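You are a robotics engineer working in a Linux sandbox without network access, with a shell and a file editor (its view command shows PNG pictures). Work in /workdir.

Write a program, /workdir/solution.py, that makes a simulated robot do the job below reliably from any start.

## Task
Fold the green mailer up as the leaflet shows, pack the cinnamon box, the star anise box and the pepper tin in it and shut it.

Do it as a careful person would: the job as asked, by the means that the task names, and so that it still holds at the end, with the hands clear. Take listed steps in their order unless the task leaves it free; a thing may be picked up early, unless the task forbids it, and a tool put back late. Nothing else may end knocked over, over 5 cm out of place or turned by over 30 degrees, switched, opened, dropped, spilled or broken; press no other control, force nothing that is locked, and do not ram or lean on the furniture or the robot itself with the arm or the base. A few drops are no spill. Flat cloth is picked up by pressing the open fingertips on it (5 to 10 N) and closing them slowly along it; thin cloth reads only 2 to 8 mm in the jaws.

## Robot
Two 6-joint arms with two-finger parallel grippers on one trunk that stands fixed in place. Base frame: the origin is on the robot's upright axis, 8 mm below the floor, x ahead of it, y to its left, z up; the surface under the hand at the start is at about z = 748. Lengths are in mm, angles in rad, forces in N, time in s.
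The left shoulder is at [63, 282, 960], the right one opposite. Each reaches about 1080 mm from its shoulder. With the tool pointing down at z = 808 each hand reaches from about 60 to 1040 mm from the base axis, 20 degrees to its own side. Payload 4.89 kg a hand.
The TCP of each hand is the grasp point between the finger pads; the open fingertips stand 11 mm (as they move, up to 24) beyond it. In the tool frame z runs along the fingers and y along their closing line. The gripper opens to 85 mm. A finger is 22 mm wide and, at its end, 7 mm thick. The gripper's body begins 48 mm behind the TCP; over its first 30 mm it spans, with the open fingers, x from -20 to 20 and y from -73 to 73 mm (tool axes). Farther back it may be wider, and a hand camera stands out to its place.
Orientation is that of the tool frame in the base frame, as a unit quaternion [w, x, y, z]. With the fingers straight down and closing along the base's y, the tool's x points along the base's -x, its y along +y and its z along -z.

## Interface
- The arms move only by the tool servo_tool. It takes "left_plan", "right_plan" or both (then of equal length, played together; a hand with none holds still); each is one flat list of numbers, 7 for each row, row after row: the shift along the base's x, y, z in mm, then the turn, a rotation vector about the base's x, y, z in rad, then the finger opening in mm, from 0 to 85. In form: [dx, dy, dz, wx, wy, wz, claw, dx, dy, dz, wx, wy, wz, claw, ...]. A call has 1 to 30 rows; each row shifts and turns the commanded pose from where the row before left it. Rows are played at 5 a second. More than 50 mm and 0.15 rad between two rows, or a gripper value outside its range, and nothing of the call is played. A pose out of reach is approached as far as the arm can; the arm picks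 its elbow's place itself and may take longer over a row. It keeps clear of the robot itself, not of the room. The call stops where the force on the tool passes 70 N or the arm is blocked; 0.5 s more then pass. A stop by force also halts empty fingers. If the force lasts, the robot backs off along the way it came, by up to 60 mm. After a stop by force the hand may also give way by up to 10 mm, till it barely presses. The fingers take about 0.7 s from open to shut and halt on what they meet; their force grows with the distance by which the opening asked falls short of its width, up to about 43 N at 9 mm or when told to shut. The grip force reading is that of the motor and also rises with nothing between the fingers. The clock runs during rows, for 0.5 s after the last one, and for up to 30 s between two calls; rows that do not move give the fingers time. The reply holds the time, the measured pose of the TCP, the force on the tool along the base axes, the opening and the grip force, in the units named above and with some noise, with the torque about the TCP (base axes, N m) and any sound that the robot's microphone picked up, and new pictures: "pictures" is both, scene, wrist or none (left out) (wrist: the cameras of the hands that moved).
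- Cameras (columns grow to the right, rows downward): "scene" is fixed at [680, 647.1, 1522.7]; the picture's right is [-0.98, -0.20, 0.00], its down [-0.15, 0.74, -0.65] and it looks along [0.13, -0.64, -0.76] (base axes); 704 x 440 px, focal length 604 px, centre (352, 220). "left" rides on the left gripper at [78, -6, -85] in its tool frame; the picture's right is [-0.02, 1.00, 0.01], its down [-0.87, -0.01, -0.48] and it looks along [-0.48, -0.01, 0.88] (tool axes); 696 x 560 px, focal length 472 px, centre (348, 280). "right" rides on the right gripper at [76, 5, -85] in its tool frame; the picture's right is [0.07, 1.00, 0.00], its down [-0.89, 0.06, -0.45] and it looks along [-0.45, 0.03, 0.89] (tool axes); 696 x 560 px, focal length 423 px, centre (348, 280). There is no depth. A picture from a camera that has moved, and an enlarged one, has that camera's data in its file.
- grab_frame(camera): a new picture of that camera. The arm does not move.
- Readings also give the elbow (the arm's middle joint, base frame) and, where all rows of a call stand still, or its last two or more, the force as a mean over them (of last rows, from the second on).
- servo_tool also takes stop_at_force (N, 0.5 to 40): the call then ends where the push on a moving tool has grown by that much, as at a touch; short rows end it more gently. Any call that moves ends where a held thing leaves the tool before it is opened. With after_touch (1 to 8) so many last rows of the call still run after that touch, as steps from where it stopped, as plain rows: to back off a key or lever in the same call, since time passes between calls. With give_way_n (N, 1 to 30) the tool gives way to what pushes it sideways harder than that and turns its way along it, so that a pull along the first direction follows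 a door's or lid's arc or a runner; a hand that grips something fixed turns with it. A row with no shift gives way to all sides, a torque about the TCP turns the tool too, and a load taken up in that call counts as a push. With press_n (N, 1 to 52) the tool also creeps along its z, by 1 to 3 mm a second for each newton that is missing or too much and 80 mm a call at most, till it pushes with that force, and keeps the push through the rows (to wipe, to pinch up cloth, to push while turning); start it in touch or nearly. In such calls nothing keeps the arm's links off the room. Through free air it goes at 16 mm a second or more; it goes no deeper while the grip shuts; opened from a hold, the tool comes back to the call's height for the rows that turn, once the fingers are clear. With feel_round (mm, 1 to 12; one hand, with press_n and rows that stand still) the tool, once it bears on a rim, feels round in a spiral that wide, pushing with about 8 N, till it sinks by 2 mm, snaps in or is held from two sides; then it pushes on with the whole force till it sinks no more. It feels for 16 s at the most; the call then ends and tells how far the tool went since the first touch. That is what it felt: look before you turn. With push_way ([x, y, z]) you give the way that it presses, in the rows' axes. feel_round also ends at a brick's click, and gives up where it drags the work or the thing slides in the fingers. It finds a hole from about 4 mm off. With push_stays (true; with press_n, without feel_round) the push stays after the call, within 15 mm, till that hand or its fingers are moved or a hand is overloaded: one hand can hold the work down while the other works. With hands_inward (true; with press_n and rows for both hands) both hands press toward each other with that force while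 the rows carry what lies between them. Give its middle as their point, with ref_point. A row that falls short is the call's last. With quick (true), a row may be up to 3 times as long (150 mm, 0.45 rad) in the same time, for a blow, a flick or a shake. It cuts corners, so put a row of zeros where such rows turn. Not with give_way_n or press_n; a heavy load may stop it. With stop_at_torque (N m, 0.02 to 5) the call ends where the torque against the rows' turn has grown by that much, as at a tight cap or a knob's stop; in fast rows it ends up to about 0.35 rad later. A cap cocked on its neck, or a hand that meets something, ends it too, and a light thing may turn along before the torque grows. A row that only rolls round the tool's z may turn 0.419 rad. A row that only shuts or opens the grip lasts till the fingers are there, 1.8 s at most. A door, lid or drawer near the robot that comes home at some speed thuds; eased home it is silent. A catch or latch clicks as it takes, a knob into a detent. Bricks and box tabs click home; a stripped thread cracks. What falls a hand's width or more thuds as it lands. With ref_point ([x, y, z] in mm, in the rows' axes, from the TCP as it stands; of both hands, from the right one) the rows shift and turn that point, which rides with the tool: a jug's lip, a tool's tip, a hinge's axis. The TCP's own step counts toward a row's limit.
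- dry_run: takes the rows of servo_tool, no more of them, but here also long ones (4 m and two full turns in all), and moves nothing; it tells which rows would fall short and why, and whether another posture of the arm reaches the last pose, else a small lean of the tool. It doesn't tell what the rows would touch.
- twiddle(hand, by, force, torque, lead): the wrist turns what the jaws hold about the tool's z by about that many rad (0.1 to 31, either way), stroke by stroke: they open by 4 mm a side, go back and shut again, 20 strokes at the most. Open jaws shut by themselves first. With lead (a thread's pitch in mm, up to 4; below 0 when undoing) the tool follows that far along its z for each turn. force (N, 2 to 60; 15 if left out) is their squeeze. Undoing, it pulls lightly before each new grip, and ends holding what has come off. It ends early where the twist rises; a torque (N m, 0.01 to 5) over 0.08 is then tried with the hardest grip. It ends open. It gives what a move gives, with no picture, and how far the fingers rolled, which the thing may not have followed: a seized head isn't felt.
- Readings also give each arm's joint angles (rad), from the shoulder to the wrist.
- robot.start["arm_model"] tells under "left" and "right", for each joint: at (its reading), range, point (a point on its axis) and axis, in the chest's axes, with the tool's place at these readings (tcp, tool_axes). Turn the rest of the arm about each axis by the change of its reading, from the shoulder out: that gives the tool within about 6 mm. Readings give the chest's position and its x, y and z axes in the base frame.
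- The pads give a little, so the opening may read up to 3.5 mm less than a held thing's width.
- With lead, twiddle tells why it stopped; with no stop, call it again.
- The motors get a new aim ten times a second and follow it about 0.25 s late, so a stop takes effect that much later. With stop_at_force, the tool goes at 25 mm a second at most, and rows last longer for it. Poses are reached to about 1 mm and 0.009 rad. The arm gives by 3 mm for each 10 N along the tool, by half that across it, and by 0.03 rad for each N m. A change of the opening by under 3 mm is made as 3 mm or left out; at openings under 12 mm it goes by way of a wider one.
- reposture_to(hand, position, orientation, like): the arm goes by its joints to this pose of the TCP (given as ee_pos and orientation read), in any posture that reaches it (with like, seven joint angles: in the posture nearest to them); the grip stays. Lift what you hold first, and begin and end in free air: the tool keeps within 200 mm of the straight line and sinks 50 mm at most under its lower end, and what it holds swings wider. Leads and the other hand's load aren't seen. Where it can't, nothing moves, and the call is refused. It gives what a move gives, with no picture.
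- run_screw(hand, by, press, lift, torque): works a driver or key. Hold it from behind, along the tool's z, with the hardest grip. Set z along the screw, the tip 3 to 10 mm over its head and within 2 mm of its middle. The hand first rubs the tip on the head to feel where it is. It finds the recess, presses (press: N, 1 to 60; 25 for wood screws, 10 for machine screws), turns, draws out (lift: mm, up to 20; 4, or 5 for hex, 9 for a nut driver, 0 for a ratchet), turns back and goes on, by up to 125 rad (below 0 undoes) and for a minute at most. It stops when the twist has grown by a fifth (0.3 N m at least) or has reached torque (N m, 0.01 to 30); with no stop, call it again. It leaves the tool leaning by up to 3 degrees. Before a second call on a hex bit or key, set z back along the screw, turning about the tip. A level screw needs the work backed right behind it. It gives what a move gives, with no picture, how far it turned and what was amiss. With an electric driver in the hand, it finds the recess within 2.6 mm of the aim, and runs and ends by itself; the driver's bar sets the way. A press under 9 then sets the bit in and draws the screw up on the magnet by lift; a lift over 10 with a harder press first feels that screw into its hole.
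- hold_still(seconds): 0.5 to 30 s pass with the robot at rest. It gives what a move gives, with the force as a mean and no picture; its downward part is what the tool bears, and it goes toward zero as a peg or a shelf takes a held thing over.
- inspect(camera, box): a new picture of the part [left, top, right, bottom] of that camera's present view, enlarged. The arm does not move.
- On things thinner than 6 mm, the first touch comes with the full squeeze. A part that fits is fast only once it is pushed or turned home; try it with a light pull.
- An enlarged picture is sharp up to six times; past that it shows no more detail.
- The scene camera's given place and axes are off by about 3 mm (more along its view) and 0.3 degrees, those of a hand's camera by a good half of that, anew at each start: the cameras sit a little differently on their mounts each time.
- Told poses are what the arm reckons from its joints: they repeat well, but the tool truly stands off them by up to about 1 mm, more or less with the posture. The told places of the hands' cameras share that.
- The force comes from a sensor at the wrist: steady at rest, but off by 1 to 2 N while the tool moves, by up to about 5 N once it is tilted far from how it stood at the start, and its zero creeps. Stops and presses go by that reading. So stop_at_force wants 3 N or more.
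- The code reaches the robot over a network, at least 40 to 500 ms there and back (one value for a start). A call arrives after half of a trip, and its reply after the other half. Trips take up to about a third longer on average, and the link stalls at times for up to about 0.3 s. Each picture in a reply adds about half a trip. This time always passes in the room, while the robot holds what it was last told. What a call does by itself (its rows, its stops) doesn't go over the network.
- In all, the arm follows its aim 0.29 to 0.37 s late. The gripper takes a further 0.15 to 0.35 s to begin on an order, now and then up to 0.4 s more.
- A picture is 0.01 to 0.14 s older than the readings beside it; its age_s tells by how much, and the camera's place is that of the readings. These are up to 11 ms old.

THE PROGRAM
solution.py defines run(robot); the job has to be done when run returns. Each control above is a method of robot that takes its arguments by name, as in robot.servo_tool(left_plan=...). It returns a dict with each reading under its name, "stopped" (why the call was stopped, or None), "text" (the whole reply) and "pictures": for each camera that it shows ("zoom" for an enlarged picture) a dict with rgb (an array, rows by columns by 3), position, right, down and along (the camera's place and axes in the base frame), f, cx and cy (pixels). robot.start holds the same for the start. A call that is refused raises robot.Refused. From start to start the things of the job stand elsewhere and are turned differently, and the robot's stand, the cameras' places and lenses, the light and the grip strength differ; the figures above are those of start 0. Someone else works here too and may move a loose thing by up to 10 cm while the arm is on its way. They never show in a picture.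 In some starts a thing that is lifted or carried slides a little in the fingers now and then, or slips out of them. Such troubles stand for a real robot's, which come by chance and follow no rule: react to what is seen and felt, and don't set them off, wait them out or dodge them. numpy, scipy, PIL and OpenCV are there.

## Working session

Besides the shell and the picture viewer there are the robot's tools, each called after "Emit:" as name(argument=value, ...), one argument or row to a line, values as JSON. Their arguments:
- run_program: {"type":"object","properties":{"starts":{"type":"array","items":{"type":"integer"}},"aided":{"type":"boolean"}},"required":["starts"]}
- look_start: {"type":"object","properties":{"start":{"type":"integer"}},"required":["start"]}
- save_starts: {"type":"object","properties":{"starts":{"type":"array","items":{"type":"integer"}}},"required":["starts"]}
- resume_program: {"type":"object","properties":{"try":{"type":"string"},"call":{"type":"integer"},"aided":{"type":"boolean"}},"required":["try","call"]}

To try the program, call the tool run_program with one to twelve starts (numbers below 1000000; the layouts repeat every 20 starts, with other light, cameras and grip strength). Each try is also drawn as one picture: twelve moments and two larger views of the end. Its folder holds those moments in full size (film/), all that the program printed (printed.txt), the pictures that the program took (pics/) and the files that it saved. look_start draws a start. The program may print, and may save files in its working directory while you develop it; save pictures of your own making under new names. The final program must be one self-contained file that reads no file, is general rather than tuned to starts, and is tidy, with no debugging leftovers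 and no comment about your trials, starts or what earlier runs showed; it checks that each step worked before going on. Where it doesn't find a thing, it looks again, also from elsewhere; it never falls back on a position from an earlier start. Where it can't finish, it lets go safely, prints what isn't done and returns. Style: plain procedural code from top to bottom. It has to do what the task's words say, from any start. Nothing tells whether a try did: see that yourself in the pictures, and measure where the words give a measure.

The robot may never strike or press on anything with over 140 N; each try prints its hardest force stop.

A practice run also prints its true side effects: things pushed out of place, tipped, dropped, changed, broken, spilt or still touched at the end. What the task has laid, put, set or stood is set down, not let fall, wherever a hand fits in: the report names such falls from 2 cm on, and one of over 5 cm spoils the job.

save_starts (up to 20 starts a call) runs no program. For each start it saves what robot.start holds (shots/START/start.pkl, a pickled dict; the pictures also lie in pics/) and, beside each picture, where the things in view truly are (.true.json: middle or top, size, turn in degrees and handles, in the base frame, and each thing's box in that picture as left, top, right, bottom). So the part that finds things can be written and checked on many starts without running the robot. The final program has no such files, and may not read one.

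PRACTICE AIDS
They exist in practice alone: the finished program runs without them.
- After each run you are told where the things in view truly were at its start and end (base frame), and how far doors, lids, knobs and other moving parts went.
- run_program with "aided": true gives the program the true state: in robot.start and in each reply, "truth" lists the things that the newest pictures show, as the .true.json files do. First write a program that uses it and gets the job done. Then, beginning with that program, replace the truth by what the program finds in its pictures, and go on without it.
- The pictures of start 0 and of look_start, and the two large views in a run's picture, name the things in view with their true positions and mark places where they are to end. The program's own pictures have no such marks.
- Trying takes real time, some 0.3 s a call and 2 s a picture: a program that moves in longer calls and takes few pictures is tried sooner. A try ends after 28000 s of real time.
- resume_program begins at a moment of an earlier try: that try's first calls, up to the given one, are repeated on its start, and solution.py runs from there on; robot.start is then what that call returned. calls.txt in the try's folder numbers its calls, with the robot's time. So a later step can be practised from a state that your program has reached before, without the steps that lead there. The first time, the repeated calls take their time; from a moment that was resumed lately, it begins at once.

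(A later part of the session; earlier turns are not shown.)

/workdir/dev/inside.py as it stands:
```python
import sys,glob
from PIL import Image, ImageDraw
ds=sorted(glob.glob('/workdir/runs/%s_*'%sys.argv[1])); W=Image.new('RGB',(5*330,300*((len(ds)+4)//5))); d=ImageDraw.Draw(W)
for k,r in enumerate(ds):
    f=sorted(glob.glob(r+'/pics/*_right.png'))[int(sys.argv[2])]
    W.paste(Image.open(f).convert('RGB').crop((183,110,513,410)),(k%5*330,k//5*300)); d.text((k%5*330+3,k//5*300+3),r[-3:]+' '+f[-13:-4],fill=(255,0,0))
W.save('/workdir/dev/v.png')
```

View /workdir/dev/v.png

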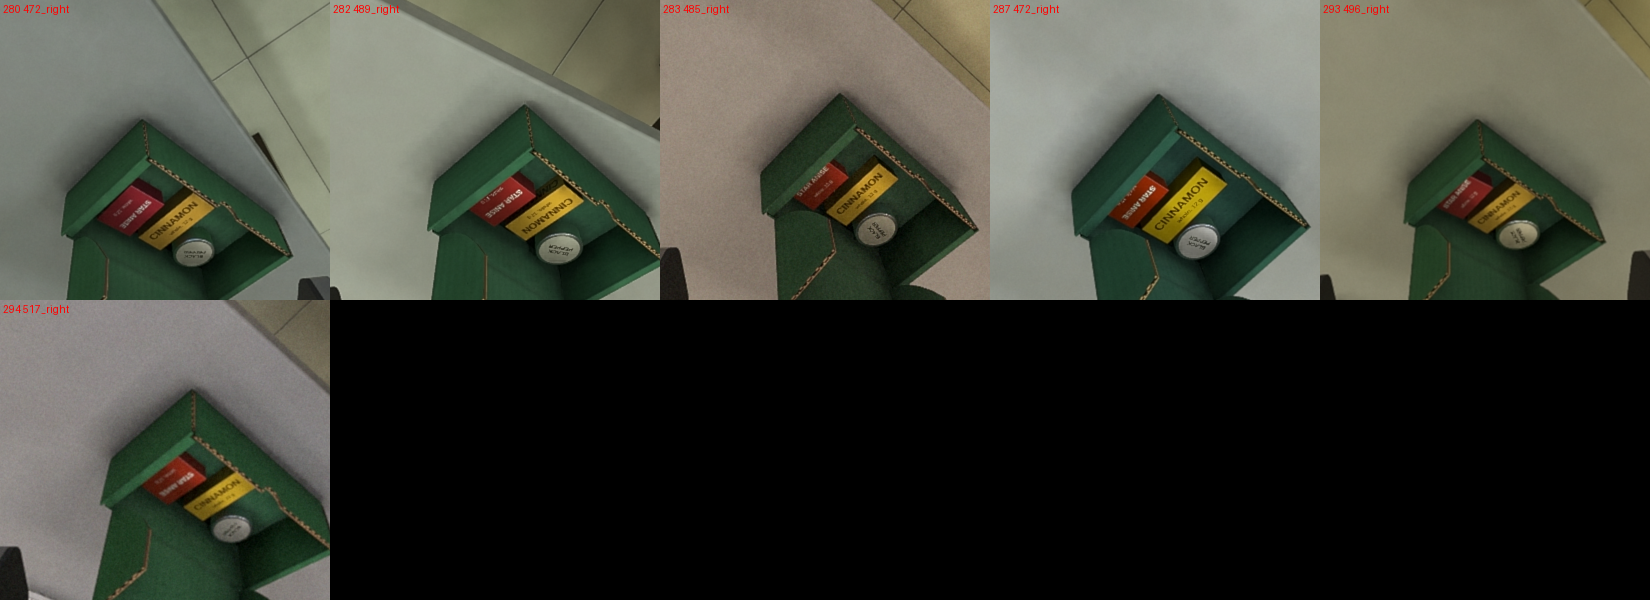

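Emit:
run_program(
  starts=[281,285,288,296],
)

```text
start 281: the program ran to its end; ended at 1026 s after 451 calls; force stops 0; side effects: none; picture: runs/098_start281/film.png
truly, at the start (base frame, mm): green mailer middle [675.0, -47.0, 737.0], turned 58.0 degrees; cinnamon box middle [544.0, 247.0, 743.0], turned -175.0 degrees; green mailer inside top [671.0, -44.0, 738.0], turned 58.0 degrees; star anise box middle [827.0, -248.0, 745.0], turned -85.0 degrees; pepper tin middle [691.0, 184.0, 744.0], turned 67.0 degrees; green mailer right lid wing middle [590.0, 127.0, 737.0], turned to 0.0 degrees (shut 90.0, open 0.0); green mailer tuck flap middle [470.0, 81.0, 737.0], turned to -0.0 degrees (shut 90.0, open 0.0); green mailer right back ear middle [667.0, 93.0, 737.0], turned to 0.0 degrees (shut 90.0, open 0.0); green mailer left inner wall middle [579.0, -201.0, 737.0], turned to 0.0 degrees (shut 90.0, open 0.0); green mailer left wall top middle [594.0, -176.0, 737.0], turned to -0.0 degrees (shut 90.0, open 0.0); green mailer lid middle [536.0, 40.0, 737.0], turned to -0.0 degrees (shut 90.0, open 0.0); green mailer left back ear middle [546.0, -100.0, 737.0], turned to 0.0 degrees (shut 90.0, open 0.0); green mailer left outer wall middle [611.0, -150.0, 737.0], turned to -0.0 degrees (shut 90.0, open 0.0); green mailer left lid wing middle [482.0, -46.0, 737.0], turned to 0.0 degrees (shut 90.0, open 0.0); green mailer left front ear middle [683.0, -187.0, 737.0], turned to -0.0 degrees (shut 90.0, open 0.0); green mailer back wall middle [605.0, -3.0, 737.0], turned to -0.0 degrees (shut 90.0, open 0.0)
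truly, at the end (base frame, mm): green mailer left wall top middle [529.0, 68.0, 791.0], turned to 92.3 degrees (shut 90.0, open 0.0); green mailer right wall top middle [536.0, -113.0, 791.0], turned to 92.3 degrees (shut 90.0, open 0.0); green mailer left lid wing middle [530.0, 59.0, 770.0], turned to 92.4 degrees (shut 90.0, open 0.0); green mailer left outer wall middle [529.0, 72.0, 764.0], turned to 89.5 degrees (shut 90.0, open 0.0); green mailer left inner wall middle [529.0, 64.0, 765.0], turned to 86.9 degrees (shut 90.0, open 0.0); green mailer right lid wing middle [537.0, -104.0, 770.0], turned to 92.0 degrees (shut 90.0, open 0.0); green mailer right outer wall middle [536.0, -116.0, 764.0], turned to 89.5 degrees (shut 90.0, open 0.0); green mailer right inner wall middle [536.0, -109.0, 765.0], turned to 87.0 degrees (shut 90.0, open 0.0); green mailer lid middle [533.0, -22.0, 790.0], turned to 90.9 degrees (shut 90.0, open 0.0); green mailer front wall middle [477.0, -24.0, 764.0], turned to 89.3 degrees (shut 90.0, open 0.0); green mailer tuck flap middle [480.0, -24.0, 764.0], turned to 88.7 degrees (shut 90.0, open 0.0); green mailer back wall middle [587.0, -20.0, 764.0], turned to 91.1 degrees (shut 90.0, open 0.0)
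truly, parts that move: green mailer right lid wing turns from 90 (shut) to 0 (open) degrees: 0 at the start, -0.3 to 172 on the way, 92 at the end; green mailer tuck flap turns from 90 (shut) to 0 (open) degrees: -0 at the start, -0 to 117.9 on the way, 88.7 at the end; green mailer right back ear turns from 90 (shut) to 0 (open) degrees: 0 at the start, -37.8 to 172 on the way, 89.5 at the end; green mailer left inner wall turns from 90 (shut) to 0 (open) degrees: 0 at the start, 0 to 109 on the way, 86.9 at the end; green mailer left wall top turns from 90 (shut) to 0 (open) degrees: -0 at the start, -0.4 to 98.5 on the way, 92.3 at the end; green mailer lid turns from 90 (shut) to 0 (open) degrees: -0 at the start, -27.1 to 90.9 on the way, 90.9 at the end; green mailer left back ear turns from 90 (shut) to 0 (open) degrees: 0 at the start, -37.8 to 172 on the way, 89.5 at the end; green mailer left outer wall turns from 90 (shut) to 0 (open) degrees: -0 at the start, -0 to 91.1 on the way, 89.5 at the end

start 285: the program ran to its end; ended at 1033 s after 459 calls; force stops 0; side effects: none; picture: runs/098_start285/film.png
truly, at the start (base frame, mm): green mailer middle [354.0, 35.0, 743.0], turned -90.0 degrees; cinnamon box middle [360.0, 323.0, 751.0], turned -90.0 degrees; green mailer inside top [357.0, 35.0, 745.0], turned -90.0 degrees; star anise box middle [353.0, -318.0, 750.0], turned 71.0 degrees; pepper tin middle [523.0, 255.0, 751.0], turned -138.0 degrees; green mailer right lid wing middle [510.0, -64.0, 743.0], turned to 0.0 degrees (shut 90.0, open 0.0); green mailer right back ear middle [431.0, -74.0, 743.0], turned to 0.0 degrees (shut 90.0, open 0.0); green mailer tuck flap middle [583.0, 36.0, 743.0], turned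 to -0.0 degrees (shut 90.0, open 0.0); green mailer lid middle [509.0, 35.0, 743.0], turned to -0.0 degrees (shut 90.0, open 0.0); green mailer back wall middle [432.0, 35.0, 743.0], turned to -0.0 degrees (shut 90.0, open 0.0); mailer leaflet middle [774.0, 96.0, 874.0], turned -81.0 degrees; green mailer right outer wall middle [354.0, -83.0, 743.0], turned to -0.0 degrees (shut 90.0, open 0.0); green mailer right wall top middle [354.0, -114.0, 743.0], turned to -0.0 degrees (shut 90.0, open 0.0); green mailer right inner wall middle [354.0, -144.0, 743.0], turned to -0.0 degrees (shut 90.0, open 0.0); green mailer left lid wing middle [509.0, 134.0, 743.0], turned to 0.0 degrees (shut 90.0, open 0.0); green mailer left inner wall middle [353.0, 213.0, 743.0], turned to -0.0 degrees (shut 90.0, open 0.0)
truly, at the end (base frame, mm): green mailer right wall top middle [429.0, -70.0, 798.0], turned to 91.3 degrees (shut 90.0, open 0.0); green mailer left wall top middle [436.0, 104.0, 798.0], turned to 91.2 degrees (shut 90.0, open 0.0); green mailer right lid wing middle [430.0, -62.0, 777.0], turned to 91.7 degrees (shut 90.0, open 0.0); green mailer left lid wing middle [437.0, 95.0, 777.0], turned to 91.7 degrees (shut 90.0, open 0.0); green mailer right outer wall middle [429.0, -74.0, 771.0], turned to 89.5 degrees (shut 90.0, open 0.0); green mailer left outer wall middle [436.0, 108.0, 771.0], turned to 89.5 degrees (shut 90.0, open 0.0); green mailer right inner wall middle [429.0, -67.0, 771.0], turned to 88.0 degrees (shut 90.0, open 0.0); green mailer left inner wall middle [436.0, 100.0, 771.0], turned to 88.0 degrees (shut 90.0, open 0.0); green mailer lid middle [433.0, 17.0, 796.0], turned to 91.0 degrees (shut 90.0, open 0.0); green mailer tuck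 flap middle [384.0, 19.0, 771.0], turned to 88.6 degrees (shut 90.0, open 0.0); green mailer front wall middle [381.0, 19.0, 770.0], turned to 89.3 degrees (shut 90.0, open 0.0); green mailer back wall middle [483.0, 15.0, 771.0], turned to 91.1 degrees (shut 90.0, open 0.0); mailer leaflet middle [774.0, 96.0, 874.0], turned -81.0 degrees
truly, parts that move: green mailer right lid wing turns from 90 (shut) to 0 (open) degrees: 0 at the start, 0 to 172 on the way, 91.7 at the end; green mailer right back ear turns from 90 (shut) to 0 (open) degrees: 0 at the start, -40.9 to 171.4 on the way, 89.4 at the end; green mailer tuck flap turns from 90 (shut) to 0 (open) degrees: -0 at the start, -0 to 120.1 on the way, 88.6 at the end; green mailer lid turns from 90 (shut) to 0 (open) degrees: -0 at the start, -27 to 91 on the way, 91 at the end; green mailer back wall turns from 90 (shut) to 0 (open) degrees: -0 at the start, -0 to 151.3 on the way, 91.1 at the end; green mailer right outer wall turns from 90 (shut) to 0 (open) degrees: -0 at the start, -0.1 to 90.7 on the way, 89.5 at the end; green mailer right wall top turns from 90 (shut) to 0 (open) degrees: -0 at the start, -0 to 98.4 on the way, 91.3 at the end; green mailer right inner wall turns from 90 (shut) to 0 (open) degrees: -0 at the start, -0 to 98.6 on the way, 88 at the end

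start 288: the program ran to its end; ended at 1048 s after 450 calls; force stops 0; side effects: none; picture: runs/098_start288/film.png
truly, at the start (base frame, mm): green mailer middle [646.0, 115.0, 749.0], turned -82.0 degrees; cinnamon box middle [636.0, -393.0, 756.0], turned 141.0 degrees; green mailer inside top [650.0, 115.0, 750.0], turned -82.0 degrees; star anise box middle [518.0, 273.0, 756.0], turned 108.0 degrees; pepper tin middle [653.0, 374.0, 756.0], turned 6.0 degrees; green mailer left inner wall middle [624.0, 284.0, 749.0], turned to -0.0 degrees (shut 90.0, open 0.0); green mailer left wall top middle [627.0, 255.0, 749.0], turned to -0.0 degrees (shut 90.0, open 0.0); green mailer left outer wall middle [631.0, 225.0, 749.0], turned to -0.0 degrees (shut 90.0, open 0.0); green mailer left front ear middle [552.0, 208.0, 749.0], turned to -0.0 degrees (shut 90.0, open 0.0); green mailer left back ear middle [712.0, 230.0, 749.0], turned to 0.0 degrees (shut 90.0, open 0.0); green mailer right front ear middle [579.0, -1.0, 749.0], turned to -0.0 degrees (shut 90.0, open 0.0); green mailer right inner wall middle [668.0, -55.0, 749.0], turned to -0.0 degrees (shut 90.0, open 0.0); green mailer right wall top middle [664.0, -26.0, 749.0], turned to -0.0 degrees (shut 90.0, open 0.0); green mailer right outer wall middle [661.0, 4.0, 749.0], turned to -0.0 degrees (shut 90.0, open 0.0); green mailer front wall middle [564.0, 104.0, 749.0], turned to 0.0 degrees (shut 90.0, open 0.0); green mailer left lid wing middle [796.0, 228.0, 749.0], turned to 0.0 degrees (shut 90.0, open 0.0)
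truly, at the end (base frame, mm): green mailer left wall top middle [593.0, 102.0, 802.0], turned to 90.3 degrees (shut 90.0, open 0.0); green mailer right wall top middle [593.0, -62.0, 802.0], turned to 90.3 degrees (shut 90.0, open 0.0); green mailer left lid wing middle [594.0, 92.0, 781.0], turned to 93.1 degrees (shut 90.0, open 0.0); green mailer left outer wall middle [593.0, 105.0, 776.0], turned to 89.5 degrees (shut 90.0, open 0.0); green mailer right lid wing middle [594.0, -52.0, 781.0], turned to 93.1 degrees (shut 90.0, open 0.0); green mailer right outer wall middle [593.0, -65.0, 776.0], turned to 89.5 degrees (shut 90.0, open 0.0); green mailer left inner wall middle [593.0, 98.0, 776.0], turned to 88.9 degrees (shut 90.0, open 0.0); green mailer right inner wall middle [593.0, -58.0, 776.0], turned to 88.9 degrees (shut 90.0, open 0.0); green mailer lid middle [593.0, 20.0, 800.0], turned to 90.9 degrees (shut 90.0, open 0.0); green mailer front wall middle [537.0, 20.0, 775.0], turned to 89.4 degrees (shut 90.0, open 0.0); green mailer tuck flap middle [540.0, 20.0, 775.0], turned to 88.6 degrees (shut 90.0, open 0.0); green mailer back wall middle [648.0, 20.0, 776.0], turned to 91.0 degrees (shut 90.0, open 0.0)
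truly, parts that move: green mailer left inner wall turns from 90 (shut) to 0 (open) degrees: -0 at the start, -0 to 101.2 on the way, 88.9 at the end; green mailer left wall top turns from 90 (shut) to 0 (open) degrees: -0 at the start, -0.4 to 95.3 on the way, 90.3 at the end; green mailer left outer wall turns from 90 (shut) to 0 (open) degrees: -0 at the start, -0.1 to 91.1 on the way, 89.5 at the end; green mailer left front ear turns from 90 (shut) to 0 (open) degrees: -0 at the start, -13.2 to 172 on the way, 89.5 at the end; green mailer left back ear turns from 90 (shut) to 0 (open) degrees: 0 at the start, -44 to 172 on the way, 89.5 at the end; green mailer right front ear turns from 90 (shut) to 0 (open) degrees: -0 at the start, -13.2 to 172 on the way, 89.5 at the end; green mailer right inner wall turns from 90 (shut) to 0 (open) degrees: -0 at the start, -0 to 99.9 on the way, 88.9 at the end; green mailer right wall top turns from 90 (shut) to 0 (open) degrees: -0 at the start, -0 to 98.1 on the way, 90.3 at the end

start 296: the program ran to its end; ended at 1093 s after 447 calls; force stops 0; side effects: none; picture: runs/098_start296/film.png
truly, at the start (base frame, mm): green mailer middle [417.0, -52.0, 741.0], turned -52.0 degrees; cinnamon box middle [390.0, 239.0, 749.0], turned -177.0 degrees; green mailer inside top [420.0, -49.0, 742.0], turned -52.0 degrees; star anise box middle [317.0, -290.0, 749.0], turned 76.0 degrees; pepper tin middle [527.0, 253.0, 748.0], turned 102.0 degrees; green mailer right inner wall middle [532.0, -200.0, 741.0], turned to -0.0 degrees (shut 90.0, open 0.0); green mailer right wall top middle [511.0, -173.0, 741.0], turned to -0.0 degrees (shut 90.0, open 0.0); green mailer right outer wall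 middle [489.0, -145.0, 741.0], turned to -0.0 degrees (shut 90.0, open 0.0); green mailer right back ear middle [551.0, -83.0, 741.0], turned to 0.0 degrees (shut 90.0, open 0.0); green mailer right front ear middle [414.0, -190.0, 741.0], turned to -0.0 degrees (shut 90.0, open 0.0); green mailer right lid wing middle [616.0, -21.0, 741.0], turned to 0.0 degrees (shut 90.0, open 0.0); green mailer left lid wing middle [495.0, 134.0, 741.0], turned to 0.0 degrees (shut 90.0, open 0.0); mailer leaflet middle [776.0, 30.0, 872.0], turned -91.0 degrees; green mailer back wall middle [487.0, 3.0, 741.0], turned to -0.0 degrees (shut 90.0, open 0.0); green mailer tuck flap middle [621.0, 108.0, 741.0], turned to -0.0 degrees (shut 90.0, open 0.0); green mailer left back ear middle [419.0, 86.0, 741.0], turned to 0.0 degrees (shut 90.0, open 0.0)
truly, at the end (base frame, mm): green mailer left wall top middle [463.0, 63.0, 804.0], turned to 92.9 degrees (shut 90.0, open 0.0); green mailer right wall top middle [466.0, -102.0, 804.0], turned to 93.1 degrees (shut 90.0, open 0.0); green mailer left lid wing middle [464.0, 54.0, 779.0], turned to 92.6 degrees (shut 90.0, open 0.0); green mailer right lid wing middle [467.0, -93.0, 779.0], turned to 92.5 degrees (shut 90.0, open 0.0); green mailer left outer wall middle [463.0, 67.0, 773.0], turned to 89.6 degrees (shut 90.0, open 0.0); green mailer right outer wall middle [466.0, -106.0, 773.0], turned to 89.6 degrees (shut 90.0, open 0.0); green mailer left inner wall middle [463.0, 59.0, 773.0], turned to 86.5 degrees (shut 90.0, open 0.0); green mailer right inner wall middle [466.0, -98.0, 773.0], turned to 86.2 degrees (shut 90.0, open 0.0); green mailer lid middle [465.0, -19.0, 802.0], turned to 91.5 degrees (shut 90.0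, open 0.0); green mailer front wall middle [407.0, -21.0, 773.0], turned to 89.5 degrees (shut 90.0, open 0.0); green mailer tuck flap middle [410.0, -20.0, 772.0], turned to 88.1 degrees (shut 90.0, open 0.0); green mailer back wall middle [521.0, -18.0, 773.0], turned to 90.9 degrees (shut 90.0, open 0.0); mailer leaflet middle [776.0, 30.0, 872.0], turned -91.0 degrees
truly, parts that move: green mailer right inner wall turns from 90 (shut) to 0 (open) degrees: -0 at the start, -0 to 96.9 on the way, 86.2 at the end; green mailer right wall top turns from 90 (shut) to 0 (open) degrees: -0 at the start, -0 to 98.2 on the way, 93.1 at the end; green mailer right outer wall turns from 90 (shut) to 0 (open) degrees: -0 at the start, -0 to 90.8 on the way, 89.6 at the end; green mailer right back ear turns from 90 (shut) to 0 (open) degrees: 0 at the start, -47.9 to 172 on the way, 89.5 at the end; green mailer right front ear turns from 90 (shut) to 0 (open) degrees: -0 at the start, -17.6 to 172 on the way, 89.5 at the end; green mailer right lid wing turns from 90 (shut) to 0 (open) degrees: 0 at the start, -0.1 to 172 on the way, 92.5 at the end; green mailer left lid wing turns from 90 (shut) to 0 (open) degrees: 0 at the start, -0.1 to 172 on the way, 92.6 at the end; green mailer back wall turns from 90 (shut) to 0 (open) degrees: -0 at the start, -0 to 153.1 on the way, 90.9 at the end
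```

```bash
cd /workdir && cmp solution.py dev/final_v6.py && echo same; cat runs/098_start*/printed.txt; python3 dev/inside.py 098 -2; python3 - <<'EOF'
from PIL import Image
import glob
a=Image.open('/workdir/dev/v.png').convert('RGB')
F=sorted(glob.glob('/workdir/runs/09[78]_start*/film.png'))
o=Image.new('RGB',(1400,a.height+350))
o.paste(a,(0,0))
for i,f in enumerate(F):
    o.paste(Image.open(f).crop((0,600,640,1000)).resize((280,175)),(280*(i%5),a.height+175*(i//5)))
o.save('/workdir/dev/v2.png')
EOF
```

```text
same
```

View /workdir/dev/v2.png

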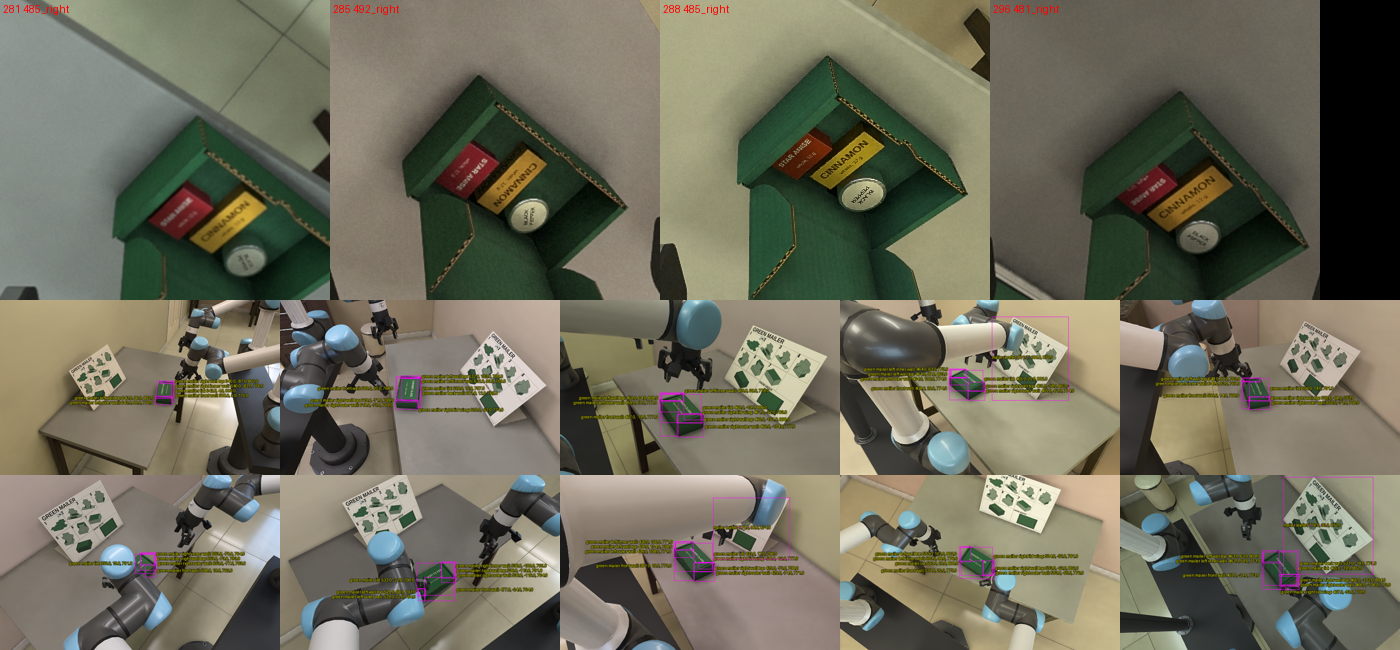

